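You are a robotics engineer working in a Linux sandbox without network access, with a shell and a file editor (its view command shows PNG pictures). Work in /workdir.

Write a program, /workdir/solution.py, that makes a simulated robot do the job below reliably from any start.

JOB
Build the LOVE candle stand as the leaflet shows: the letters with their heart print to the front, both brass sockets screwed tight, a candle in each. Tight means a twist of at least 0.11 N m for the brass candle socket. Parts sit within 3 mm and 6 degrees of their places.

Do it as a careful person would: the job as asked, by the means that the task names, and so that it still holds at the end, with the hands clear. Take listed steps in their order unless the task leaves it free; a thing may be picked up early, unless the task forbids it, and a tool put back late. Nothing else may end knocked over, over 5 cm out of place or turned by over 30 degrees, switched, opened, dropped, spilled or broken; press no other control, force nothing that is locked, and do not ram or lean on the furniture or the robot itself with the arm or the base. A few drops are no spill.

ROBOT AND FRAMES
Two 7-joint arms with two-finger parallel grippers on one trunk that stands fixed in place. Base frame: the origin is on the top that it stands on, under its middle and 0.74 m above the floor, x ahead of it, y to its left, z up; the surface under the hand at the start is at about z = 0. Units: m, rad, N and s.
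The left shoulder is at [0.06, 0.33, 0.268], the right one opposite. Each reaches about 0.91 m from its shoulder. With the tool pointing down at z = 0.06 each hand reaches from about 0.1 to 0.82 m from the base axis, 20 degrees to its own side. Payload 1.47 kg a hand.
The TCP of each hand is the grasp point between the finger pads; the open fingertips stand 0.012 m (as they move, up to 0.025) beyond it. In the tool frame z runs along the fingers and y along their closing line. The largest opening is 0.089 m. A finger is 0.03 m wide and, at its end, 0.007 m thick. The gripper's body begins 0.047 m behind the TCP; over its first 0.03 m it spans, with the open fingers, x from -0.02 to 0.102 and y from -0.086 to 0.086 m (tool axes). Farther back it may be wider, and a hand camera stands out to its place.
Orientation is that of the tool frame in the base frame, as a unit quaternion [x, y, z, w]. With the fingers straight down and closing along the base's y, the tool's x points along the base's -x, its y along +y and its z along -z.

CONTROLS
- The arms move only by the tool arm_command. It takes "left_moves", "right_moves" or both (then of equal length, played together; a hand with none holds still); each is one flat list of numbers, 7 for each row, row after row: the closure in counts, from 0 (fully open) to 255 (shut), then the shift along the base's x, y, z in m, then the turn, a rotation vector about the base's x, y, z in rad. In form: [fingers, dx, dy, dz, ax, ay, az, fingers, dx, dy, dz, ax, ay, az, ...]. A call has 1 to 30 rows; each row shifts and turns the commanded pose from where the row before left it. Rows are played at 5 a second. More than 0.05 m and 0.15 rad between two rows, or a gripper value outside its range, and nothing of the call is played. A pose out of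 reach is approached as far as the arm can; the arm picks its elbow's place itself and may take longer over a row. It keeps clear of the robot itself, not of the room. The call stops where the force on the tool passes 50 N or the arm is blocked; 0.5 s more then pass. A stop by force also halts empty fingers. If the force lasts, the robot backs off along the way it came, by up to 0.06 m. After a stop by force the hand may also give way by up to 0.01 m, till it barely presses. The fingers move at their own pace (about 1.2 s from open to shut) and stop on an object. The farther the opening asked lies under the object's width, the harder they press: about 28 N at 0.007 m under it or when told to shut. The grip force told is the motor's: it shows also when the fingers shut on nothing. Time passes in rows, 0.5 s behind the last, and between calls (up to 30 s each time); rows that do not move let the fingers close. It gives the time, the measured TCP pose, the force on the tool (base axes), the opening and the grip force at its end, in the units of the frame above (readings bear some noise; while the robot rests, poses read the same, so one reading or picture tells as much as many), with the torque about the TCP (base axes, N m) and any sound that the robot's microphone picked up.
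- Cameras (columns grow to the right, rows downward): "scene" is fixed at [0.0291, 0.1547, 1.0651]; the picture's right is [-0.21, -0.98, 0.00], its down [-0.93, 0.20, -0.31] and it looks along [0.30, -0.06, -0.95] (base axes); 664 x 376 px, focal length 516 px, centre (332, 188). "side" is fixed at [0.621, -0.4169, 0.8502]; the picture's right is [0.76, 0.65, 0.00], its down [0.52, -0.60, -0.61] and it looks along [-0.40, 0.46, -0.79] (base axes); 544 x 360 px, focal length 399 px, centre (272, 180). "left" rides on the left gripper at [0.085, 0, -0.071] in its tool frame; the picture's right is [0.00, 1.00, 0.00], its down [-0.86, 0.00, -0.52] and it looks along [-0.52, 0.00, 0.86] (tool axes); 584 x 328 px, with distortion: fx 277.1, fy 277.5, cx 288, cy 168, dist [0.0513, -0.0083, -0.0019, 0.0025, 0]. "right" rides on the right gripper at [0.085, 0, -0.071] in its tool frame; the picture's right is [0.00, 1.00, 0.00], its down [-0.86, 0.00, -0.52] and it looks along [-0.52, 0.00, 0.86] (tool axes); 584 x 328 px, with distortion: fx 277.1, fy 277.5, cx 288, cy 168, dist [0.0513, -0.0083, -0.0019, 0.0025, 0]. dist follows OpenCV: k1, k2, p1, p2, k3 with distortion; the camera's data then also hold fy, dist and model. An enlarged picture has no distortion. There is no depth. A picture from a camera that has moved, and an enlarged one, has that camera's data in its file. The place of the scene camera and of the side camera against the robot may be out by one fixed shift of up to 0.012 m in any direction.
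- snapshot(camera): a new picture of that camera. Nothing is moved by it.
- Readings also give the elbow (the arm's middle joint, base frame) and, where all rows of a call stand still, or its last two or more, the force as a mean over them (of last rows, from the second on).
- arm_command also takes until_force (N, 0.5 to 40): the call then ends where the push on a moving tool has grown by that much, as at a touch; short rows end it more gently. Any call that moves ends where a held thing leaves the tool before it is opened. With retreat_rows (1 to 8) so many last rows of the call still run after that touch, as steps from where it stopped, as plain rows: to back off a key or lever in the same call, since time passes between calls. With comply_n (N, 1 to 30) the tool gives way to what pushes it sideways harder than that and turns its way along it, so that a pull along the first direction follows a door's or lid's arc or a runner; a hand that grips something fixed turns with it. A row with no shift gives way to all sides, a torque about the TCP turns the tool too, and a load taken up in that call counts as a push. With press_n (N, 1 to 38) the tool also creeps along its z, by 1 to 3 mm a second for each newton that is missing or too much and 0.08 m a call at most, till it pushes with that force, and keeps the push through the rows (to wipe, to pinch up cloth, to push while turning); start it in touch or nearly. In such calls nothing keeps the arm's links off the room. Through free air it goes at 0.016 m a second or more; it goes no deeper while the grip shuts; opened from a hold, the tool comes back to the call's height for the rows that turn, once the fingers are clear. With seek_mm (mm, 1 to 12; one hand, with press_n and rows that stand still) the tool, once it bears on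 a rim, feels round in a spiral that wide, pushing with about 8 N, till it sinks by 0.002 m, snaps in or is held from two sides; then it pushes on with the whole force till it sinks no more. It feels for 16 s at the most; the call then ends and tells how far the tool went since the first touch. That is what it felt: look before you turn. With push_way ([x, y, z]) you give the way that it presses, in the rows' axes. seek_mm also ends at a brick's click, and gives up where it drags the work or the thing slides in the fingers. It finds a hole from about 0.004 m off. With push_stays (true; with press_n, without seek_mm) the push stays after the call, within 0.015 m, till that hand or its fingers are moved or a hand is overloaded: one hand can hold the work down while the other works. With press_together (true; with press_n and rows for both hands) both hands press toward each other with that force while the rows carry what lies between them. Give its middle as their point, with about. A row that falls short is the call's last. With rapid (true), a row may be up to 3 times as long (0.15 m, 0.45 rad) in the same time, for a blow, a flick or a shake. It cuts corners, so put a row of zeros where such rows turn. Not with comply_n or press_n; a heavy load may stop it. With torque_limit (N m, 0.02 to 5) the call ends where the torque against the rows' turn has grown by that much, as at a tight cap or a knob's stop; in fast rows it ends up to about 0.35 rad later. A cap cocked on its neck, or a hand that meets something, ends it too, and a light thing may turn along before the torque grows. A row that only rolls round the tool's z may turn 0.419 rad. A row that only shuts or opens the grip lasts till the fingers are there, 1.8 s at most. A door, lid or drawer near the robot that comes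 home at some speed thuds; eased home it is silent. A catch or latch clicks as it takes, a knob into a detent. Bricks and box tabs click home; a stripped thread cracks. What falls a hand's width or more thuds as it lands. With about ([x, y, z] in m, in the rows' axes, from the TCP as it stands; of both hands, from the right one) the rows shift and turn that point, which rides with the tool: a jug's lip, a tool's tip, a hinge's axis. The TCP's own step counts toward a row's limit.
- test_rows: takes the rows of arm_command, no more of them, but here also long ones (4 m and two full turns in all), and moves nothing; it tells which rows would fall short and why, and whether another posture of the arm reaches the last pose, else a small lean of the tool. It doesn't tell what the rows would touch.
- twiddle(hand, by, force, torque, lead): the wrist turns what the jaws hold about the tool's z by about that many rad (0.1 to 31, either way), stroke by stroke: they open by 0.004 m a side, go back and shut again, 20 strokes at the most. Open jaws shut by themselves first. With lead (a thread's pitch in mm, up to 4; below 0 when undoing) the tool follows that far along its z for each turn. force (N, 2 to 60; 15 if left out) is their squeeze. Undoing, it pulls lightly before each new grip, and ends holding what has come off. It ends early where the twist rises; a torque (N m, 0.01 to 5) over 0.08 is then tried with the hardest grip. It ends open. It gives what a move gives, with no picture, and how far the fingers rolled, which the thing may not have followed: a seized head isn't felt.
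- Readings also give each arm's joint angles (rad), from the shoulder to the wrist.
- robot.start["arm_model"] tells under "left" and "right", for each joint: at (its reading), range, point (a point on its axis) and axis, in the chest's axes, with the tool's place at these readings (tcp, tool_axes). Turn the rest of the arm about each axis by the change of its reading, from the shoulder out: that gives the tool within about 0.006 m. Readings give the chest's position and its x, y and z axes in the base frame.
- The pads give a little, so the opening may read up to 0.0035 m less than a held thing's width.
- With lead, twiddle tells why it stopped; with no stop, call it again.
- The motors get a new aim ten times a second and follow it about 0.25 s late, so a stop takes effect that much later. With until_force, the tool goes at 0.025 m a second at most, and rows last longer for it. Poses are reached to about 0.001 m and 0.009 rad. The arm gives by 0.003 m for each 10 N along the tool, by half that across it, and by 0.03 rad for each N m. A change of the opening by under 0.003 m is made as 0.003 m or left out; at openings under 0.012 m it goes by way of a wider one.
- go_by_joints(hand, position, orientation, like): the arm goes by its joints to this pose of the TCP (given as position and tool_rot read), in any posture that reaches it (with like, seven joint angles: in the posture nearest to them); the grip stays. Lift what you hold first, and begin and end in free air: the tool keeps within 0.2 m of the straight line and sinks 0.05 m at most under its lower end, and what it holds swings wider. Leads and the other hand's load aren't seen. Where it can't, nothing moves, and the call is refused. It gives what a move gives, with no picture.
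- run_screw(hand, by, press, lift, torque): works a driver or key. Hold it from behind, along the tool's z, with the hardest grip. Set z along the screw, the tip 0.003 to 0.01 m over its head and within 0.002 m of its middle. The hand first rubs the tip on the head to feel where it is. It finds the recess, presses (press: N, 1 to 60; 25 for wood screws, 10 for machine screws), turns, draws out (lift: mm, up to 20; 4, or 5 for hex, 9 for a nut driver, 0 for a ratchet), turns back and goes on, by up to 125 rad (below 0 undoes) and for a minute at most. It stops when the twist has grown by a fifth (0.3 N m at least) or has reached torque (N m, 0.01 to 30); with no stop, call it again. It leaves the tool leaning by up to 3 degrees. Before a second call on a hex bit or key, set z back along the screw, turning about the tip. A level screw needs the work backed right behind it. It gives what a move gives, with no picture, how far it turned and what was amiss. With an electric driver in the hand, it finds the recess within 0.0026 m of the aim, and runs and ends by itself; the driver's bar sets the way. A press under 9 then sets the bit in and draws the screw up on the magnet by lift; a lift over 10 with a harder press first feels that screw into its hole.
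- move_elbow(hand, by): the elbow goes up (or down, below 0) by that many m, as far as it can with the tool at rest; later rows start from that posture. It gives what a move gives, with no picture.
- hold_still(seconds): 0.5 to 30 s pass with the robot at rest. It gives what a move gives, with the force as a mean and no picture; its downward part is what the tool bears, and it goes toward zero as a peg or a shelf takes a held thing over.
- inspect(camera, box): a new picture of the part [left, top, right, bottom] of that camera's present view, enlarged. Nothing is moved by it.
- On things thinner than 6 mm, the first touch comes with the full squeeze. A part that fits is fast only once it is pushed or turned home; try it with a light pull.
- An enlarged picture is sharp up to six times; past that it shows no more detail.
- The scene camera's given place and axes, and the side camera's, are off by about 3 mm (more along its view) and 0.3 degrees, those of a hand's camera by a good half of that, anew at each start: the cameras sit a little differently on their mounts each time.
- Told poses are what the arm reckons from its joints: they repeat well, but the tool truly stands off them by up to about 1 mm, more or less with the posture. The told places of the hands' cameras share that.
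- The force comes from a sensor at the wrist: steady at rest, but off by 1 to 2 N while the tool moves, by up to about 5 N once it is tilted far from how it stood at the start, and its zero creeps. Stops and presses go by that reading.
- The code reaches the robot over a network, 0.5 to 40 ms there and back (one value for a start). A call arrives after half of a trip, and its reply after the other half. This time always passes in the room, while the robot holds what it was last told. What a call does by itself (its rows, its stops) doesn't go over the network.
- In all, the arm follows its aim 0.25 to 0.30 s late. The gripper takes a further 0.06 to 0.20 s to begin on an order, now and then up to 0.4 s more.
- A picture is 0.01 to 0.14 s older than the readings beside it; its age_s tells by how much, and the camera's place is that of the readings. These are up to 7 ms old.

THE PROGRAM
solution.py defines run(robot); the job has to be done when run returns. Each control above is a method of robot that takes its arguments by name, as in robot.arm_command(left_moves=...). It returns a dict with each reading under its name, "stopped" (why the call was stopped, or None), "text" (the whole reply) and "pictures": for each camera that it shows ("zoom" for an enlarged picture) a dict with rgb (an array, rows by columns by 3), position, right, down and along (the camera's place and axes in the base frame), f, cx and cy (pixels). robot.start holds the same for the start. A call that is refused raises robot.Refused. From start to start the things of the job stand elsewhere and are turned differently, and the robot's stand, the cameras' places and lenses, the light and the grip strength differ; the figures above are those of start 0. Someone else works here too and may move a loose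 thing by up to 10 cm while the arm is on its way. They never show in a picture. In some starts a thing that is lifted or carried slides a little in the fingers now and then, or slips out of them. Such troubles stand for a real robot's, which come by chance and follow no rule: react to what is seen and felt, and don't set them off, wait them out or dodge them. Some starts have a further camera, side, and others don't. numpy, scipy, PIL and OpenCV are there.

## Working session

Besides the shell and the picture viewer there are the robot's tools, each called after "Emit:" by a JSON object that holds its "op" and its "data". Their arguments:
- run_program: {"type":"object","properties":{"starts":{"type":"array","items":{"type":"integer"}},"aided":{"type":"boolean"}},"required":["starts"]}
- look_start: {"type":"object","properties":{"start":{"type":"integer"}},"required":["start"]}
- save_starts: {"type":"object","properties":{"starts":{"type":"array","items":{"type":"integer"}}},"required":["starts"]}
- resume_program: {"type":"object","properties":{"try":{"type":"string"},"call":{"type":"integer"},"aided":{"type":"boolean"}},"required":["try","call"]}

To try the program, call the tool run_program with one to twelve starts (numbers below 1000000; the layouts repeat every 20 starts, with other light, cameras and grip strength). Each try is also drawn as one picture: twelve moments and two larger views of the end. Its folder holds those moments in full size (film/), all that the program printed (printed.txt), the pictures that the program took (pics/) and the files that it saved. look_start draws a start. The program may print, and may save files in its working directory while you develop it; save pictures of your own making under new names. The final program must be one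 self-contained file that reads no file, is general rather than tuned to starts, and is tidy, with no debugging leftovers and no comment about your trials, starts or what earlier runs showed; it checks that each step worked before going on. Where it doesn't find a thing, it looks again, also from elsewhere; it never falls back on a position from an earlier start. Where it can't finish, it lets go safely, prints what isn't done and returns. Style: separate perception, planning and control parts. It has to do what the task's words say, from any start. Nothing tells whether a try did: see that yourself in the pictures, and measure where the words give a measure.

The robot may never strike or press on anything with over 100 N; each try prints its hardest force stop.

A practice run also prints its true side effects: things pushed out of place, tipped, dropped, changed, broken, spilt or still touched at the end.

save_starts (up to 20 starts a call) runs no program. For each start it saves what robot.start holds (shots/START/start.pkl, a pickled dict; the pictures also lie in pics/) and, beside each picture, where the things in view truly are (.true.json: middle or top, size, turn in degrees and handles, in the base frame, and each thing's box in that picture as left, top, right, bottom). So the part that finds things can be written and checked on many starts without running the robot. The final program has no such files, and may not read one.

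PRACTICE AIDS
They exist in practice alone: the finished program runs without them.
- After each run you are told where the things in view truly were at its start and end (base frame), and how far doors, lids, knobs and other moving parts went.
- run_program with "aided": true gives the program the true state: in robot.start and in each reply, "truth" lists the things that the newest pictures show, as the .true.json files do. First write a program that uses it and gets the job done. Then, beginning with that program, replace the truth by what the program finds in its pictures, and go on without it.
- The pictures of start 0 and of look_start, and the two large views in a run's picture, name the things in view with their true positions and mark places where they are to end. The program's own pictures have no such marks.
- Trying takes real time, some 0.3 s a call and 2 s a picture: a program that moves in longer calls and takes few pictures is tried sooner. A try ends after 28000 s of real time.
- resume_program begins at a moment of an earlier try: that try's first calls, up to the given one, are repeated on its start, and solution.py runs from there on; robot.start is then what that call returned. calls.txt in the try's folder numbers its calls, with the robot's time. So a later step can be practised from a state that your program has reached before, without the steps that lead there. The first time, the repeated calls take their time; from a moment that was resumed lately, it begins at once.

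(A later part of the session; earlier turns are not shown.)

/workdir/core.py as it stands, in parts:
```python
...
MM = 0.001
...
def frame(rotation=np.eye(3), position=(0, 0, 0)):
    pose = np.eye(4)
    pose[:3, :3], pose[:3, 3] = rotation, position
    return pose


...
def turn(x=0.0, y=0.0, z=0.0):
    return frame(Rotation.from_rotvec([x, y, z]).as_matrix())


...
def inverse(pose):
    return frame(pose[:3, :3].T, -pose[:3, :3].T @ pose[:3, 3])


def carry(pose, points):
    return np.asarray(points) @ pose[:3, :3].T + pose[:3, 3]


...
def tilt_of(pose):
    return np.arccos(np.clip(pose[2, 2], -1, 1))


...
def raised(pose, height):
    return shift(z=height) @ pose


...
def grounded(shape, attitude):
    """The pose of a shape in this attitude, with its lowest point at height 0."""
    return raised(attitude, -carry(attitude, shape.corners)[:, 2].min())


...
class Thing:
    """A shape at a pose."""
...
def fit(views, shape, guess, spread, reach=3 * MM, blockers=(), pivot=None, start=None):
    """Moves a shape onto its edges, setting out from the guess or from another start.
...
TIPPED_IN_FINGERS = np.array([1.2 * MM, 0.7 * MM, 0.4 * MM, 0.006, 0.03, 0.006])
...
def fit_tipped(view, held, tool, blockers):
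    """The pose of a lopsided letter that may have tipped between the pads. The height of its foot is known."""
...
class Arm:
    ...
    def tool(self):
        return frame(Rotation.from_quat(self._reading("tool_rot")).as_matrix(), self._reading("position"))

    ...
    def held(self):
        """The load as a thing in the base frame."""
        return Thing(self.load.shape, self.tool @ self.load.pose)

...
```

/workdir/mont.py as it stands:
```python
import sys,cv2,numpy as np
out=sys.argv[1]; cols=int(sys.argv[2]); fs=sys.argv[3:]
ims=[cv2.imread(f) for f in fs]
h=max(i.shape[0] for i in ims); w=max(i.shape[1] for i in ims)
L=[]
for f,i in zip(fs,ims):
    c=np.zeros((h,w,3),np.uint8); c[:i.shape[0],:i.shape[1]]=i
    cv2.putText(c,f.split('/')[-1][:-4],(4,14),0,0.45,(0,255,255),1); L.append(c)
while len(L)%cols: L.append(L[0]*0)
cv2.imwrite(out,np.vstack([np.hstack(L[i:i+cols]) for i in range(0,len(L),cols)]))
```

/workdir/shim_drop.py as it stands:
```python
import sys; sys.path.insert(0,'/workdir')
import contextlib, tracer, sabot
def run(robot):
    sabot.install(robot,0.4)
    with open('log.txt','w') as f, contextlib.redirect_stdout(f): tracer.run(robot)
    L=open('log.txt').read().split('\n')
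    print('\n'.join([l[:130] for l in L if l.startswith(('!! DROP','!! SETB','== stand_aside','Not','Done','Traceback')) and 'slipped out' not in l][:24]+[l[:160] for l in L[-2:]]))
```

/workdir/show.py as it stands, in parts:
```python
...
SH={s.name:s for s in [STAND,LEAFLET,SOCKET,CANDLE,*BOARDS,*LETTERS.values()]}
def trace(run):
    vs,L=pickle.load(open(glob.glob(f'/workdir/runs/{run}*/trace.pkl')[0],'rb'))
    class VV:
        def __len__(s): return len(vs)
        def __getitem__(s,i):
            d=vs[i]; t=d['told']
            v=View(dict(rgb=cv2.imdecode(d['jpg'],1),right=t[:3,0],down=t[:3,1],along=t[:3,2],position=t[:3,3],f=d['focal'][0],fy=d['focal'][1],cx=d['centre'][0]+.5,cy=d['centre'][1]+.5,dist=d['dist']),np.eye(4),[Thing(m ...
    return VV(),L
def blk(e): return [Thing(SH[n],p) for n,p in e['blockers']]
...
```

View /workdir/tmp/a.png

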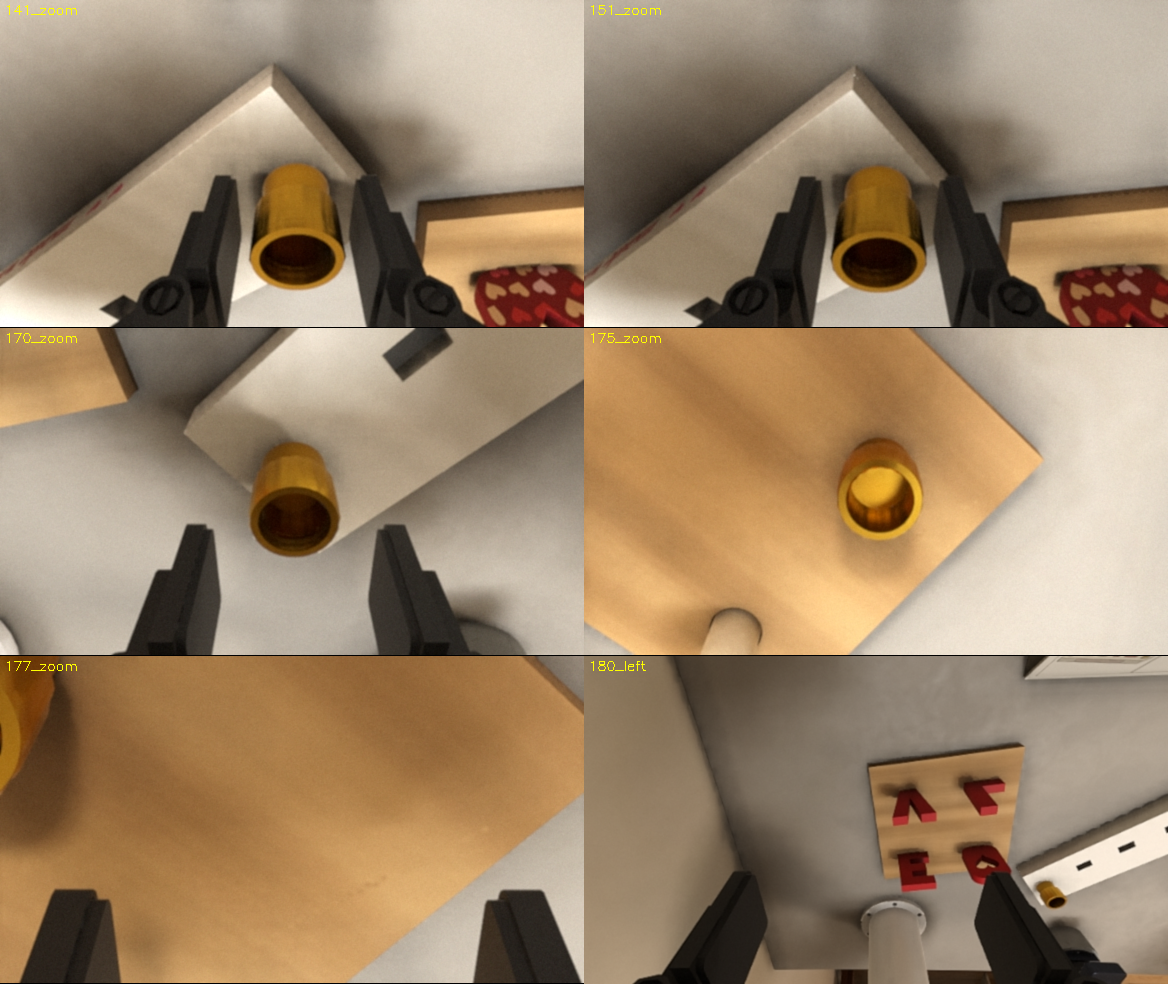

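```bash
cd /workdir && cp core.py fallback_solution.py && cp shim_drop.py solution.py
```

```text
(no output)
```

Emit:
{"op": "run_program", "data": {"starts": [150,155,129,163], "aided": true}}

```text
start 150: the program ran to its end; ended at 881 s after 583 calls; force stops 0; side effects: none; picture: runs/029_start150/film.png
truly, at the start (base frame, m): letter stand middle [0.335, 0.012, 0.017], turned -84.0 degrees; block letter l middle [0.349, 0.295, 0.045], turned -101.0 degrees; block letter o middle [0.24, 0.315, 0.045], turned -101.0 degrees; block letter v middle [0.367, 0.394, 0.045], turned -101.0 degrees; block letter e middle [0.259, 0.414, 0.045], turned -101.0 degrees; battery taper candle middle [0.378, -0.268, 0.063], turned -91.0 degrees; battery taper candle middle [0.377, -0.358, 0.063], turned -91.0 degrees; brass candle socket middle [0.283, -0.267, 0.032], turned -91.0 degrees; brass candle socket middle [0.282, -0.357, 0.032], turned -91.0 degrees; leaflet middle [0.557, -0.015, 0.133], turned -86.0 degrees; candle board middle [0.328, -0.312, 0.008], turned -91.0 degrees; letter board middle [0.304, 0.355, 0.008], turned -101.0 degrees
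truly, at the end (base frame, m): letter stand middle [0.332, 0.013, 0.017], turned -85.0 degrees; block letter l middle [0.332, 0.1, 0.057], turned -85.0 degrees; block letter o middle [0.337, 0.042, 0.057], turned -85.0 degrees; block letter v middle [0.343, -0.015, 0.057], turned -85.0 degrees; block letter e middle [0.404, 0.087, 0.02], turned -98.0 degrees; battery taper candle middle [0.378, -0.268, 0.063], turned -91.0 degrees; battery taper candle middle [0.377, -0.358, 0.063], turned -91.0 degrees; brass candle socket middle [0.318, 0.162, 0.044], turned -111.0 degrees; brass candle socket middle [0.346, -0.137, 0.044], turned -162.0 degrees; candle board middle [0.328, -0.312, 0.008], turned -91.0 degrees; letter board middle [0.303, 0.355, 0.008], turned -100.0 degrees; leaflet middle [0.557, -0.015, 0.133], turned -86.0 degrees
!! DROP letter E 18/23 [0.332 0.013 0.188]
!! SETBACK in stand_aside the E is out of reach
!! SETBACK in stand_aside the E is out of reach
!! SETBACK in stand_aside the E is out of reach
!! SETBACK in stand_aside the E is out of reach
Not done: letter E, candle by the L, candle by the E
max left elbow over room 0.000 t 881.1

start 155: the program ran to its end; ended at 1128 s after 719 calls; force stops 0; side effects: none; picture: runs/029_start155/film.png
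truly, at the start (base frame, m): letter stand middle [0.335, -0.05, 0.017], turned -95.0 degrees; block letter l middle [0.4, 0.236, 0.045], turned -95.0 degrees; block letter o middle [0.291, 0.244, 0.045], turned -95.0 degrees; block letter v middle [0.408, 0.335, 0.045], turned -95.0 degrees; block letter e middle [0.298, 0.344, 0.045], turned -95.0 degrees; battery taper candle middle [0.418, -0.367, 0.063], turned -112.0 degrees; battery taper candle middle [0.385, -0.451, 0.063], turned -112.0 degrees; brass candle socket middle [0.33, -0.332, 0.032], turned -112.0 degrees; brass candle socket middle [0.297, -0.416, 0.032], turned -112.0 degrees; candle board middle [0.355, -0.39, 0.008], turned -112.0 degrees; leaflet middle [0.589, -0.085, 0.133], turned -90.0 degrees; letter board middle [0.349, 0.29, 0.008], turned -95.0 degrees
truly, at the end (base frame, m): letter stand middle [0.335, -0.049, 0.017], turned -95.0 degrees; block letter l middle [0.351, 0.037, 0.057], turned -96.0 degrees; block letter o middle [0.345, -0.022, 0.057], turned -95.0 degrees; block letter v middle [0.34, -0.079, 0.057], turned -95.0 degrees; block letter e middle [0.335, -0.136, 0.057], turned -95.0 degrees; battery taper candle middle [0.321, -0.198, 0.099], turned -54.0 degrees; battery taper candle middle [0.349, 0.1, 0.099], turned -87.0 degrees; brass candle socket middle [0.321, -0.198, 0.044], turned 18.0 degrees; brass candle socket middle [0.349, 0.1, 0.044], turned -126.0 degrees; candle board middle [0.355, -0.391, 0.008], turned -112.0 degrees; letter board middle [0.349, 0.29, 0.008], turned -95.0 degrees
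!! SETBACK in take the socket is not where it was
!! SETBACK in withdraw the right hand did not get there: stopped in row 2 (right hand): the held thing left the tool; the commande
!! DROP socket by the E 22/24 [ 0.322 -0.198  0.091]
!! DROP candle by the L 19/25 [ 0.357 -0.015  0.205]
Done.
max left elbow over room 0.000 t 1127.6

start 129: the program ran to its end; ended at 1175 s after 725 calls; force stops 0; side effects: none; picture: runs/029_start129/film.png
truly, at the start (base frame, m): letter stand middle [0.262, 0.009, 0.017], turned -81.0 degrees; block letter l middle [0.35, 0.26, 0.045], turned -90.0 degrees; block letter o middle [0.24, 0.26, 0.045], turned -90.0 degrees; block letter v middle [0.35, 0.36, 0.045], turned -90.0 degrees; block letter e middle [0.24, 0.36, 0.045], turned -90.0 degrees; battery taper candle middle [0.38, -0.287, 0.063], turned -100.0 degrees; battery taper candle middle [0.365, -0.376, 0.063], turned -100.0 degrees; brass candle socket middle [0.286, -0.271, 0.032], turned -100.0 degrees; brass candle socket middle [0.271, -0.36, 0.032], turned -100.0 degrees; leaflet middle [0.567, -0.037, 0.133], turned -91.0 degrees; candle board middle [0.323, -0.323, 0.008], turned -100.0 degrees; letter board middle [0.295, 0.31, 0.008], turned -90.0 degrees
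truly, at the end (base frame, m): letter stand middle [0.262, 0.01, 0.017], turned -82.0 degrees; block letter l middle [0.258, 0.097, 0.057], turned -82.0 degrees; block letter o middle [0.311, 0.18, 0.015], turned -166.0 degrees; block letter v middle [0.35, 0.36, 0.045], turned -90.0 degrees; block letter e middle [0.24, 0.361, 0.045], turned -90.0 degrees; battery taper candle middle [0.38, -0.287, 0.063], turned -100.0 degrees; battery taper candle middle [0.365, -0.376, 0.063], turned -100.0 degrees; brass candle socket middle [0.241, 0.158, 0.044], turned -116.0 degrees; brass candle socket middle [0.284, -0.139, 0.044], turned -143.0 degrees; candle board middle [0.323, -0.323, 0.008], turned -100.0 degrees; letter board middle [0.295, 0.311, 0.008], turned -90.0 degrees; leaflet middle [0.567, -0.037, 0.133], turned -91.0 degrees
!! DROP socket by the E 4/9 [ 0.284 -0.138  0.075]
!! DROP letter L 2/12 [0.351 0.261 0.139]
!! SETBACK in put_in the letter O does not go in
!! SETBACK in stand_aside the O is out of reach
!! SETBACK in stand_aside the O is out of reach
!! SETBACK in stand_aside the O is out of reach
!! SETBACK in stand_aside the O is out of reach
Not done: letter O, letter V, letter E, candle by the L, candle by the E
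max left elbow over room 0.000 t 1175.5

start 163: the program ran to its end; ended at 488 s after 273 calls; force stops 0; side effects: none; picture: runs/029_start163/film.png
truly, at the start (base frame, m): letter stand middle [0.269, 0.029, 0.017], turned -79.0 degrees; block letter l middle [0.372, 0.336, 0.045], turned -70.0 degrees; block letter o middle [0.269, 0.298, 0.045], turned -70.0 degrees; block letter v middle [0.339, 0.43, 0.045], turned -70.0 degrees; block letter e middle [0.235, 0.393, 0.045], turned -70.0 degrees; battery taper candle middle [0.355, -0.209, 0.063], turned -91.0 degrees; battery taper candle middle [0.354, -0.299, 0.063], turned -91.0 degrees; brass candle socket middle [0.26, -0.208, 0.032], turned -91.0 degrees; brass candle socket middle [0.259, -0.298, 0.032], turned -91.0 degrees; letter board middle [0.304, 0.364, 0.008], turned -70.0 degrees; leaflet middle [0.551, -0.009, 0.133], turned -88.0 degrees; candle board middle [0.304, -0.254, 0.008], turned -91.0 degrees
truly, at the end (base frame, m): letter stand middle [0.269, 0.029, 0.017], turned -79.0 degrees; block letter l middle [0.372, 0.336, 0.045], turned -70.0 degrees; block letter o middle [0.269, 0.298, 0.045], turned -70.0 degrees; block letter v middle [0.339, 0.43, 0.045], turned -70.0 degrees; block letter e middle [0.235, 0.393, 0.045], turned -70.0 degrees; battery taper candle middle [0.354, -0.209, 0.063], turned -90.0 degrees; battery taper candle middle [0.354, -0.299, 0.063], turned -90.0 degrees; brass candle socket middle [0.229, -0.089, 0.015], turned 66.0 degrees; brass candle socket middle [0.259, -0.298, 0.032], turned -90.0 degrees; letter board middle [0.304, 0.364, 0.008], turned -70.0 degrees; candle board middle [0.304, -0.254, 0.008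], turned -90.0 degrees; leaflet middle [0.551, -0.009, 0.133], turned -88.0 degrees
!! DROP socket by the L 7/34 [ 0.256 -0.144  0.091]
!! SETBACK in stand_aside the socket is out of reach
!! SETBACK in stand_aside the socket is out of reach
!! SETBACK in stand_aside the socket is out of reach
!! SETBACK in stand_aside the socket is out of reach
Not done: socket by the L, socket by the E, letter L, letter O, letter V, letter E, candle by the L, candle by the E
max left elbow over room 0.002 t 487.8
```

```bash
cd /workdir && ls runs/029_start150/film | tail -4; for r in 150 129 163; do ls runs/029_start$r/pics/*zoom.png | tail -3; done; cat lg.py show.py
```

```text
08_558s.png
09_726s.png
10_776s.png
11_881s.png
runs/029_start150/pics/622_zoom.png
runs/029_start150/pics/627_zoom.png
runs/029_start150/pics/628_zoom.png
runs/029_start129/pics/768_zoom.png
runs/029_start129/pics/772_zoom.png
runs/029_start129/pics/773_zoom.png
runs/029_start163/pics/300_zoom.png
runs/029_start163/pics/304_zoom.png
runs/029_start163/pics/305_zoom.png
import sys,glob,re
L=open(glob.glob(f'/workdir/runs/{sys.argv[1]}*/log.txt')[0]).read().split('\n')
a,b=int(sys.argv[2]),int(sys.argv[3]); skip=re.compile(sys.argv[4] if len(sys.argv)>4 else 'steady_twist|   cal|true in hand|search#\\d+ (stand|letter board|candle board|leaflet)|go_by_joints|^Setback')
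for i,l in enumerate(L[a-1:b],a):
    if not skip.search(l): print(i,l[:175])
import sys,glob
from dev import *
SH={s.name:s for s in [STAND,LEAFLET,SOCKET,CANDLE,*BOARDS,*LETTERS.values()]}
def trace(run):
    vs,L=pickle.load(open(glob.glob(f'/workdir/runs/{run}*/trace.pkl')[0],'rb'))
    class VV:
        def __len__(s): return len(vs)
        def __getitem__(s,i):
            d=vs[i]; t=d['told']
            v=View(dict(rgb=cv2.imdecode(d['jpg'],1),right=t[:3,0],down=t[:3,1],along=t[:3,2],position=t[:3,3],f=d['focal'][0],fy=d['focal'][1],cx=d['centre'][0]+.5,cy=d['centre'][1]+.5,dist=d['dist']),np.eye(4),[Thing(make_hand(o,False),p) for o,p in d['hand']]); v.pose=d['pose']; return v
    return VV(),L
def blk(e): return [Thing(SH[n],p) for n,p in e['blockers']]
def pic(V,e,k=-1,pose=None):
    v=V[e['views'][k]]; v.blockers+=blk(e); pose=e['pose'] if pose is None else pose
    return draw(v,[(SH[e['shape']],pose)] if pose is not None else [])
if __name__=='__main__':
    ims=[]
    for a in sys.argv[1:]:
        if 'start' in a: V,L=trace(a); continue
        if a[0]=='v': im=draw(V[int(a[1:])],[]); cv2.putText(im,a,(4,16),0,.55,(255,0,0),2); ims.append(im); continue
        e=L[int(a)]
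        for k in (range(len(e['views'])) if e['kind']=='search' else [-1]):
            im=pic(V,e,k); cv2.putText(im,f"{a} {e['shape']}",(4,16),0,.55,(255,0,0),2); ims.append(im)
    grid(ims,3 if len(ims)>4 else 2,'tmp/a.png')
```

```bash
cd /workdir && python mont.py tmp/a.png 2 $(for r in 150 129 163; do ls runs/029_start$r/pics/*zoom.png | tail -3 | head -2; done)
```

```text
(no output)
```

View /workdir/tmp/a.png

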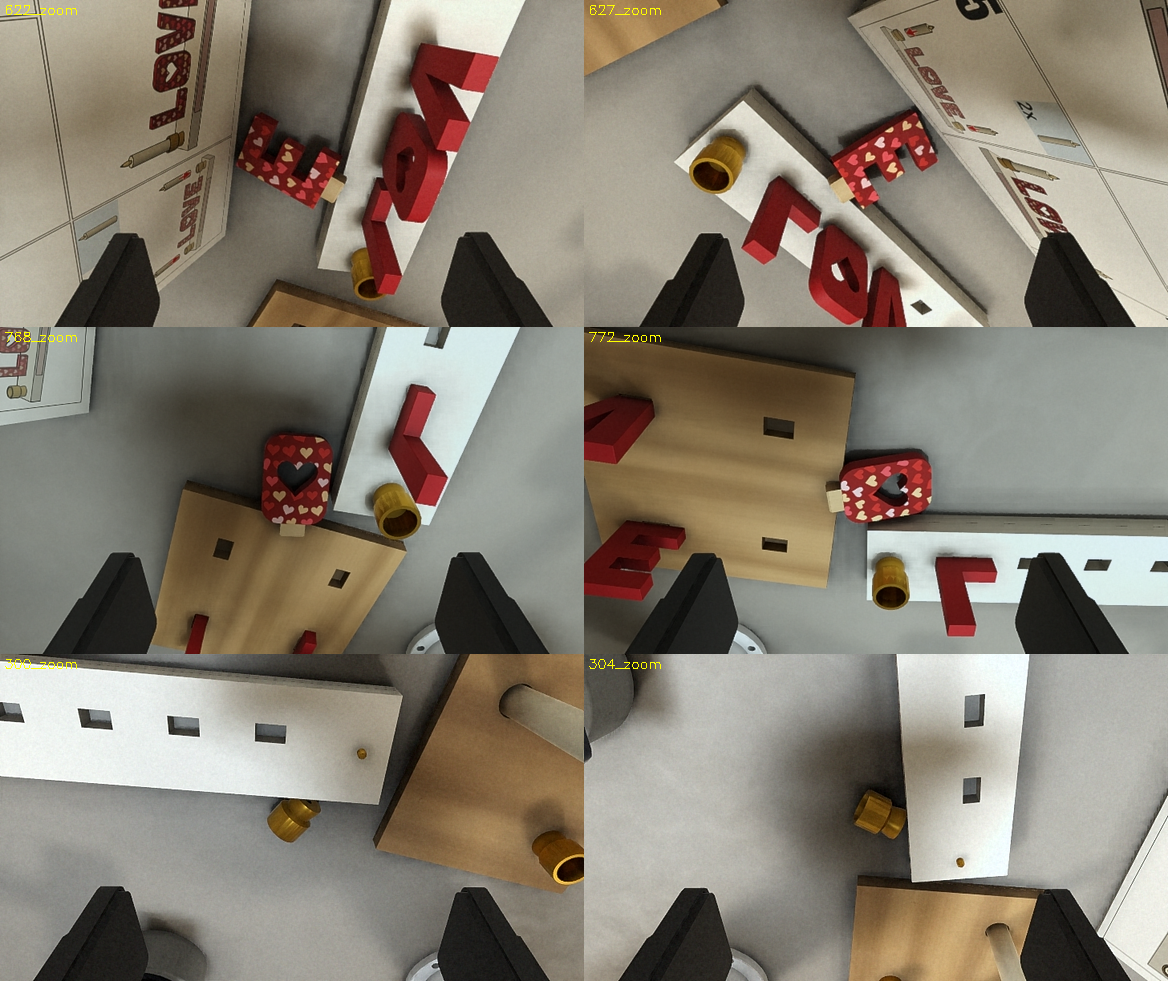

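```bash
cd /workdir && grep -n "^==\|^!!" runs/029_start129/log.txt | cut -c1-140 | head -70
```

```text
31:== examine t64 
39:== examine t74 
40:== survey t74 
45:!! elbow repicked right [-0.51 -0.89  0.92  2.97  0.82  1.    2.5 ] pred [-0.56 -0.69  1.08  3.    0.95  0.77  2.46] got [-0.28 -0.52  0.
89:== fill t244 socket by the L
99:!! swing with load -1.0 [ 0.27 -0.36  0.07] [-0.47 -0.73  0.48  3.1   0.46  0.77  2.41] -> [ 0.28 -0.14  0.06] [ 0.75 -0.24 -0.05  2.86 -
105:!! DROP socket by the E 4/9 [ 0.284 -0.138  0.075]
106:!! SETBACK in feel_down the socket has slipped out of the fingers
120:!! posture off right [ 1.19 -0.04 -0.22  2.06 -0.01  1.13  0.43] [0.899, -0.04, 0.061, 2.051, 0.007, 1.133, 0.415]
129:== review_seats t311 
133:== examine t316 
144:== examine t339 
145:== survey t339 
181:== fill t474 socket by the E
192:!! DROP letter L 2/12 [0.351 0.261 0.139]
193:!! SETBACK in carry_to the L has slipped out of the fingers
207:!! posture off right [ 1.19 -0.04 -0.22  2.05 -0.01  1.13  0.43] [0.897, -0.042, 0.065, 2.056, 0.0, 1.127, 0.421]
217:== review_seats t535 
221:== examine t541 
232:== examine t565 
233:== survey t565 
235:!! swing none -1.0 [ 0.42 -0.39  0.3 ] [ 0.05 -0.39 -0.18  2.22 -0.07  1.32 -0.1 ] -> [0.35 0.27 0.06] [ 0.68  0.79  0.51  1.59 -0.39  0
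259:== fill t613 letter L
271:!! swing with load 1.0 [0.24 0.26 0.09] [ 0.51 -0.46  0.27  2.93 -0.29  1.03  2.5 ] -> [0.27 0.04 0.07] [ 1.95  0.38 -0.93  2.22  0.1   
272:!! posture off left [ 2.11  0.03 -1.06  2.05 -0.15  1.54  2.8 ] [1.962, 0.023, -0.899, 2.054, -0.159, 1.538, 2.812]
394:!! SETBACK in put_in the letter O does not go in
396:!! swing with load 1.0 [0.28 0.04 0.2 ] [ 1.72  0.06 -0.7   2.06 -0.14  1.5   2.76] -> [0.38 0.04 0.07] [ 0.76  0.07 -0.09  2.54  1.11  
399:!! posture off left [ 0.71 -0.26 -0.11  2.5   0.61  0.68 -1.42] [0.768, -0.307, -0.075, 2.588, 0.583, 0.534, -1.176]
400:!! SETBACK in go_by_joints the O has slipped out of the fingers
424:== review_seats t838 
428:== examine t843 
439:== examine t868 
440:!! posture off left [ 1.11  0.06 -0.25  1.99  0.02  1.09 -0.62] [0.899, 0.063, -0.028, 1.99, -0.003, 1.091, -0.609]
448:== examine t892 
449:== sweep t892 O
450:== survey t892 
451:!! SETBACK in stand_aside the O is out of reach
465:!! posture off right [ 1.19 -0.04 -0.22  2.05 -0.01  1.13  0.43] [0.899, -0.044, 0.063, 2.058, 0.0, 1.126, 0.419]
476:== review_seats t936 
480:== examine t942 
491:== examine t968 
496:== examine t981 
497:== sweep t981 O
498:== survey t981 
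499:!! SETBACK in stand_aside the O is out of reach
513:!! posture off right [ 1.19 -0.04 -0.22  2.06 -0.01  1.13  0.43] [0.902, -0.038, 0.058, 2.051, 0.003, 1.133, 0.417]
524:== review_seats t1025 
528:== examine t1031 
539:== examine t1057 
544:== examine t1071 
545:== sweep t1071 O
546:== survey t1071 
547:!! SETBACK in stand_aside the O is out of reach
571:== review_seats t1112 
575:== examine t1119 
588:== examine t1144 
593:== examine t1158 
594:== sweep t1158 O
595:== survey t1158 
596:!! SETBACK in stand_aside the O is out of reach
```

```bash
cd /workdir && python lg.py 029_start129 259 320 'steady_twist|go_by_joints|^Setback'; python lg.py 029_start129 388 402
```

```text
259 == fill t613 letter L
262    fit#107 O s0.94 (240.3 260.0 15.0 y-89.9 t0.0) d [ 0.3 -0.   0. ] [0.  0.  0.8]
263    fit#108 O s0.86 (240.1 259.9 15.0 y-89.9 t0.0) d [-0.2 -0.1  0. ] [ 0.  0. -0.]
264  feel_down t636 l tool(239.8 260.0 60.7 h-90) w32.0 ey0.34 j4 2.95  False
265    fit#109 O s0.83 (240.0 259.9 15.0 y-89.7 t0.0) d [-0.1  0.   0. ] [0.  0.  0.1]
266    fit#110 O s0.84 (240.0 259.9 15.0 y-89.7 t0.0) d [-0.1  0.   0. ] [0.  0.  0.1]
267     true in hand letter o [-7.6  0.4 13.8] est [-7.5  0.5 13.3] {'size': [0.051, 0.012, 0.083], 'tilt': 1}
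268    fit#111 O s0.85 (239.7 259.8 14.9 y-89.7 t0.1) d [-0.  -0.3  0. ] [ 0.1 -0.  -0. ]
269  take t637 l tool(239.6 260.1 60.7 h-90) w12.0 ey0.34 j4 2.95 load(239.7 259.8 14.9 y-89.7 t0.1) 
270  lift t639 l tool(240.0 259.8 86.0 h-90) w12.0 ey0.36 j4 2.93 load(240.0 259.9 40.2 y-89.7 t0.4) 
271 !! swing with load 1.0 [0.24 0.26 0.09] [ 0.51 -0.46  0.27  2.93 -0.29  1.03  2.5 ] -> [0.27 0.04 0.07] [ 1.95  0.38 -0.93  2.22  0.1   1.15  2.64]
272 !! posture off left [ 2.11  0.03 -1.06  2.05 -0.15  1.54  2.8 ] [1.962, 0.023, -0.899, 2.054, -0.159, 1.538, 2.812]
274     true in hand letter o [-12.6   0.3  26.8] est [-7.5  0.2 13.4] {'size': [0.051, 0.012, 0.083], 'tilt': 5}
275    fit#112 O s0.44 (267.3 40.1 167.7 y-82.0 t0.3) d [-0. -0.  0.] [-0.1  0.  -0.1]
276     true in hand letter o [-12.6   0.3  26.8] est [-7.5  0.2 13.4] {'size': [0.051, 0.012, 0.083], 'tilt': 5}
277    fit#113 stand s0.92 (262.3 11.0 27.0 y-81.9 t0.0) d [-0.4  0.9  0. ] [0.  0.  0.1]
278  feel_down t649 l tool(265.8 40.8 97.6 h-82) w12.0 ey0.21 j4 2.21 load(265.8 40.5 51.7 y-82.0 t0.4) True
279  carry_to t650 l tool(265.9 41.1 114.6 h-82) w12.0 ey0.22 j4 2.20 load(265.9 40.9 68.7 y-81.6 t0.3) 
280     true in hand letter o [-13.3   0.3  26.4] est [-7.3  0.  13.4] {'size': [0.051, 0.012, 0.083], 'tilt': 5}
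281    fit#114 O s0.61 (266.0 41.0 68.8 y-81.6 t0.3) d [-0.  -0.2  0. ] [-0.5  0.  -0.2]
282    fit#115 stand s0.80 (262.2 11.0 27.0 y-81.8 t0.0) d [-0.1 -0.   0. ] [0.  0.  0.1]
283    fit#116 stand s0.80 (262.2 11.0 27.0 y-81.8 t0.0) d [-0.1 -0.   0. ] [0.  0.  0.1]
284  feel_down t654 l tool(265.9 40.8 97.6 h-82) w12.0 ey0.21 j4 2.21 load(266.0 40.7 51.8 y-81.6 t0.3) True
285  lower t654 l tool(265.9 40.8 97.6 h-82) w12.0 ey0.21 j4 2.21 load(266.0 40.7 51.8 y-81.6 t0.3) 0.024837462106222542
286  feel_down t659 l tool(278.6 42.8 98.8 h-82) w12.0 ey0.21 j4 2.19 load(278.6 42.7 53.0 y-82.0 t0.2) True
287  lower t659 l tool(278.6 42.8 98.8 h-82) w12.0 ey0.21 j4 2.19 load(278.6 42.7 53.0 y-82.0 t0.2) 0.026037366636916838
288  gauge t660 l tool(278.1 43.1 104.6 h-82) w12.0 ey0.21 j4 2.19 load(278.1 43.0 43.8 y-82.0 t0.2) 
289     true in hand letter o [-13.3   0.2  26.5] est [-15.2   0.7  26.5] {'size': [0.051, 0.012, 0.083], 'tilt': 5}
290    fit#117 O s0.58 (279.3 42.5 43.6 y-82.1 t0.5) d [-0.   0.2  0. ] [-0.2 -0.  -0.1]
291    fit#118 stand s0.80 (262.4 11.0 27.0 y-81.7 t0.0) d [0.1 0.  0. ] [0. 0. 0.]
292    fit#119 stand s0.80 (262.4 11.0 27.0 y-81.7 t0.0) d [0.1 0.  0. ] [0. 0. 0.]
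293  feel_down t664 l tool(266.4 40.6 97.8 h-82) w12.0 ey0.21 j4 2.20 load(267.0 40.3 36.8 y-81.5 t0.3) True
294  lower t664 l tool(266.4 40.6 97.8 h-82) w12.0 ey0.21 j4 2.20 load(267.0 40.3 36.8 y-81.5 t0.3) 0.009794346170388941
295     true in hand letter o [-13.    0.   26.2] est [-14.6   0.4  26.5] {'size': [0.051, 0.012, 0.083], 'tilt': 6}
296    fit#120 O s0.55 (265.6 41.0 51.5 y-81.6 t0.4) d [-0. -0.  0.] [-0.1  0.  -0. ]
297    fit#121 stand s0.80 (262.3 11.0 27.0 y-81.6 t0.0) d [-0.1 -0.   0. ] [0.  0.  0.1]
298    fit#122 stand s0.80 (262.3 11.0 27.0 y-81.6 t0.0) d [-0.1 -0.   0. ] [0.  0.  0.1]
299  feel_down t672 l tool(265.5 42.6 98.5 h-82) w12.0 ey0.21 j4 2.21 load(265.1 42.1 37.8 y-81.6 t0.5) True
300  lower t672 l tool(265.5 42.6 98.5 h-82) w12.0 ey0.21 j4 2.21 load(265.1 42.1 37.8 y-81.6 t0.5) 0.010774867596045415
301     true in hand letter o [-13.2   0.2  27. ] est [-14.8   0.6  26.3] {'size': [0.051, 0.012, 0.083], 'tilt': 6}
302    fit#123 O s0.56 (265.5 41.2 53.3 y-81.5 t0.4) d [-0.  0.  0.] [-0.  0. -0.]
303    fit#124 stand s0.77 (262.2 11.0 27.0 y-81.7 t0.0) d [-0.1 -0.   0. ] [ 0.  0. -0.]
304    fit#125 stand s0.77 (262.2 11.0 27.0 y-81.7 t0.0) d [-0.1 -0.   0. ] [ 0.  0. -0.]
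305  feel_down t680 l tool(266.0 40.1 102.0 h-82) w12.0 ey0.21 j4 2.20 load(266.0 39.8 41.3 y-81.8 t0.2) True
306  lower t680 l tool(266.0 40.1 102.0 h-82) w12.0 ey0.21 j4 2.20 load(266.0 39.8 41.3 y-81.8 t0.2) 0.01429436248103836
307  feel_down t685 l tool(278.6 43.0 102.0 h-82) w12.0 ey0.21 j4 2.18 load(278.6 42.7 41.3 y-81.8 t0.2) True
308  lower t685 l tool(278.6 43.0 102.0 h-82) w12.0 ey0.21 j4 2.18 load(278.6 42.7 41.3 y-81.8 t0.2) 0.01429436248103836
309  gauge t686 l tool(278.6 43.2 108.0 h-82) w12.0 ey0.21 j4 2.18 load(278.6 42.9 44.0 y-81.8 t0.2) 
310     true in hand letter o [-13.3   0.4  30.3] est [-16.4   0.5  29.3] {'size': [0.051, 0.012, 0.083], 'tilt': 10}
311    fit#126 O s0.53 (278.6 42.9 43.9 y-81.9 t0.1) d [-0.  0.  0.] [-0.1  0.  -0.1]
312    fit#127 stand s0.80 (262.4 11.0 27.0 y-81.7 t0.0) d [0.2 0.  0. ] [ 0.   0.  -0.1]
313    fit#128 stand s0.80 (262.4 11.0 27.0 y-81.7 t0.0) d [0.2 0.  0. ] [ 0.   0.  -0.1]
314  feel_down t691 l tool(266.1 43.4 100.9 h-82) w12.0 ey0.22 j4 2.22 load(266.3 42.7 36.8 y-81.8 t0.3) True
315  lower t691 l tool(266.1 43.4 100.9 h-82) w12.0 ey0.22 j4 2.22 load(266.3 42.7 36.8 y-81.8 t0.3) 0.009805722858647878
316     true in hand letter o [-13.5   0.1  30. ] est [-16.5   0.7  29.1] {'size': [0.051, 0.012, 0.083], 'tilt': 10}
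317    fit#129 O s0.51 (266.1 42.9 51.9 y-81.8 t0.4) d [-0. -0.  0.] [-0.1  0.  -0. ]
318    fit#130 stand s0.77 (262.3 11.0 27.0 y-81.7 t0.0) d [-0.1 -0.   0. ] [0. 0. 0.]
319    fit#131 stand s0.77 (262.3 11.0 27.0 y-81.7 t0.0) d [-0.1 -0.   0. ] [0. 0. 0.]
320  feel_down t696 l tool(266.2 38.6 101.9 h-82) w12.0 ey0.21 j4 2.19 load(266.4 38.0 38.0 y-81.7 t0.1) True
388    fit#161 stand s0.73 (262.5 11.0 27.0 y-81.7 t0.0) d [0.3 0.  0. ] [ 0.   0.  -0.1]
389  feel_down t788 l tool(267.1 39.0 100.3 h-82) w12.0 ey0.22 j4 2.20 load(267.8 38.7 36.3 y-81.8 t0.3) True
390  lower t788 l tool(267.1 39.0 100.3 h-82) w12.0 ey0.22 j4 2.20 load(267.8 38.7 36.3 y-81.8 t0.3) 0.009336082112506555
391  feel_down t796 l tool(278.4 43.0 101.8 h-82) w12.0 ey0.22 j4 2.19 load(279.0 42.6 37.8 y-81.8 t0.2) True
392  lower t796 l tool(278.4 43.0 101.8 h-82) w12.0 ey0.22 j4 2.19 load(279.0 42.6 37.8 y-81.8 t0.2) 0.010835765359634458
393  gauge t797 l tool(278.3 43.1 107.4 h-82) w12.0 ey0.22 j4 2.18 load(278.9 42.7 43.6 y-81.8 t0.2) 
394 !! SETBACK in put_in the letter O does not go in
396 !! swing with load 1.0 [0.28 0.04 0.2 ] [ 1.72  0.06 -0.7   2.06 -0.14  1.5   2.76] -> [0.38 0.04 0.07] [ 0.76  0.07 -0.09  2.54  1.11  0.42 -1.91]
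397     | heard: thud
398     | stopped (left hand): the held thing left the tool; the commanded pose is now the measured one
399 !! posture off left [ 0.71 -0.26 -0.11  2.5   0.61  0.68 -1.42] [0.768, -0.307, -0.075, 2.588, 0.583, 0.534, -1.176]
402  withdraw t808 l tool(366.4 28.1 199.1 h99) w0.0 ey0.36 j4 2.59  
```

```bash
cd /workdir && python show.py 029_start129 111 112 117 126; cat slides.py
```

```text
import sys,re,glob,numpy as np
for f in sorted(glob.glob(f'runs/{sys.argv[1]}*/log.txt')):
    print(f); prev=None; t=0
    for l in open(f):
        m=re.search(r' t(\d+) ',l)
        if m: t=m.group(1)
        if l.startswith((' let_go','!! SET')): prev=None
        if l.startswith('!! SET'): print('  ',t,l[:110].strip())
        if 'true in hand' in l:
            v=[np.array(x.split(),float) for x in re.findall(r'\[([^\]]*)\]',l)[:2]]; tl=int(re.search(r"'tilt': (\d+)",l).group(1))
            if prev is not None and (np.abs(v[0]-prev[0]).max()>1.8 or abs(tl-prev[1])>1): print('  ',t,l[17:26],'moved',(v[0]-prev[0]).round(1),'tilt',prev[1],tl,'err',(v[0]-v[1]).round(1))
            prev=v[0],tl
```

View /workdir/tmp/a.png

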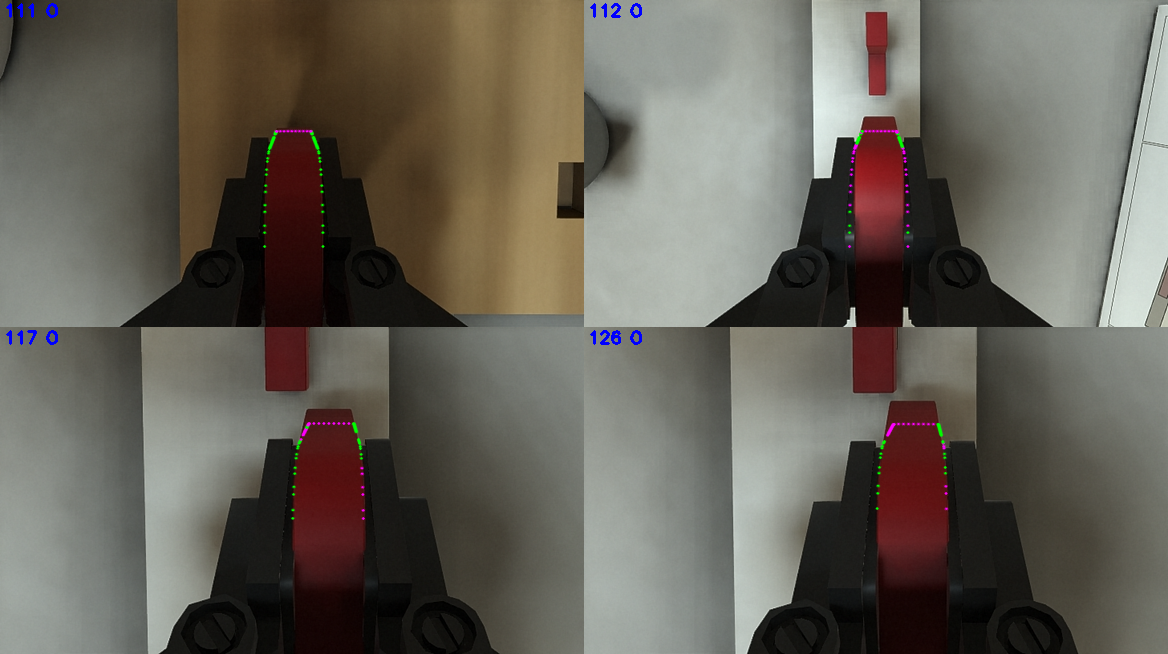

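```bash
cd /workdir && python slides.py 02 | grep -B1 "letter" | grep -v "^--" | cut -c1-120 | awk '!(/SETBACK/)' | head -90
```

```text
runs/021_start123/log.txt
   847 letter e  moved [-0.3 -2.3 -1.6] tilt 0 0 err [-1.1 -1.8 -1.6]
   290 e socket  moved [0.1 0.6 2.5] tilt 0 1 err [0.1 0.1 2.7]
   496 letter v  moved [-0.3 -0.2  4.1] tilt 0 1 err [-0.2 -0.1  4.4]
   524 letter v  moved [ 0.1 -0.9  4.8] tilt 1 1 err [-0.1 -0.7  5.3]
   613 letter e  moved [-7.9  1.1 10.2] tilt 0 4 err [-7.7 -1.3 10.8]
   103 e socket  moved [ 0.4 -0.4 18.2] tilt 0 1 err [ 0.4 -1.1 18.8]
   453 letter o  moved [1.  0.5 4. ] tilt 1 2 err [1.5 0.7 4.8]
   512 letter v  moved [-0.3 -0.4  5.6] tilt 0 1 err [-1.2 -0.9  6.3]
   884 letter l  moved [ 1.3 -0.2 15. ] tilt 1 8 err [ 1.8 -0.8 15.6]
   892 letter l  moved [0.1 0.2 4.4] tilt 8 11 err [ 1.6 -1.2 20. ]
   1199 letter l  moved [-1.8  0.9  4.8] tilt 0 2 err [-1.2  1.5  4.9]
   1348 letter e  moved [ 0.4  0.  -1.8] tilt 0 0 err [ 0.2 -0.6 -0.9]
   793 letter v  moved [-0.5  0.9 20.9] tilt 0 1 err [ 0.8  0.8 21.4]
   644 letter o  moved [-5.  -0.1 13. ] tilt 1 5 err [-5.1  0.1 13.4]
   686 letter o  moved [-0.1  0.2  3.3] tilt 6 10 err [ 3.1 -0.1  1. ]
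   761 letter o  moved [ 0.  -0.1  5.4] tilt 1 2 err [1.7 0.1 6.2]
```

```bash
cd /workdir && cat > tmp/t_o.py <<'E'
import sys; sys.path.insert(0,'/workdir')
from show import *
V,L=trace('029_start129')
for i,true in ((117,(-13.3,26.5,5)),(120,(-13,26.2,6)),(126,(-13.3,30.3,10)),(129,(-13.5,30,10))):
    e=L[i]; v=V[e['views'][0]]; tool=e['pivot']; held=Thing(SH['O'],e['guess'])
    s=fit_tipped(v,held,tool,blk(e))
    print(i,true,(carry(inverse(tool),s.middle)*1e3).round(1),np.degrees(tilt_of(s.pose)).round(1),getattr(s,'support',None))
    pivot, foot = frame(tool[:3, :3], held.middle), held.bottom
    for tip in np.linspace(-0.35,0.35,17):
        g=raised(grounded(held.shape, pivot @ turn(y=tip) @ inverse(pivot) @ held.pose), foot)
        s=fit([v],held.shape,g,TIPPED_IN_FINGERS,2*MM,blk(e),pivot)
        if s.support>0.6: print('    ',round(np.degrees(tip)),(carry(inverse(tool),s.middle)*1e3).round(1),np.degrees(tilt_of(s.pose)).round(1),round(s.support,2))
E
python tmp/t_o.py
```

```text
117 (-13.3, 26.5, 5) [-12.3   0.7  25.8] 7.5 0.9487179487179487
     -3 [-13.4   0.7  26.2] 1.4 0.68
     0 [-13.8   0.7  26.6] 2.6 0.69
     3 [-13.1   0.6  26.2] 4.4 0.86
     5 [-12.8   0.6  25.9] 5.4 0.9
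     8 [-12.3   0.7  25.8] 7.5 0.95
     10 [-12.3   0.7  25.7] 8.4 0.78
     13 [-13.1   0.5  25.5] 12.1 0.65
     15 [-13.7   0.5  25.5] 14.9 0.67
     18 [-14.2   0.4  25.6] 17.5 0.9
     20 [-14.8   0.5  25.7] 19.9 0.7
120 (-13, 26.2, 6) [-12.4   0.1  25.9] 5.7 0.8809523809523809
     0 [-13.3   0.2  26.6] 3.0 0.71
     3 [-13.    0.2  26.2] 3.9 0.73
     5 [-12.4   0.1  25.9] 5.7 0.88
     8 [-11.7   0.2  25.9] 8.0 0.81
     10 [-11.8   0.1  25.7] 8.7 0.78
     13 [-12.6  -0.   25.6] 12.4 0.61
     15 [-13.2  -0.1  25.6] 15.3 0.61
     18 [-13.7  -0.   25.6] 18.0 0.83
     20 [-14.3  -0.   25.7] 20.4 0.73
126 (-13.3, 30.3, 10) [-13.5   0.2  28.7] 7.8 0.7567567567567568
     5 [-13.8   0.3  28.9] 6.7 0.66
     8 [-13.5   0.2  28.7] 7.8 0.76
     10 [-13.5   0.2  28.5] 8.6 0.73
     20 [-13.7  -0.   28.7] 20.9 0.83
129 (-13.5, 30, 10) [-14.    0.   28.4] 20.4 0.8823529411764706
     8 [-13.8   0.3  28.5] 7.3 0.71
     10 [-13.8   0.2  28.3] 8.3 0.66
     18 [-15.2  -0.2  28.2] 17.4 0.64
     20 [-14.    0.   28.4] 20.4 0.88
```

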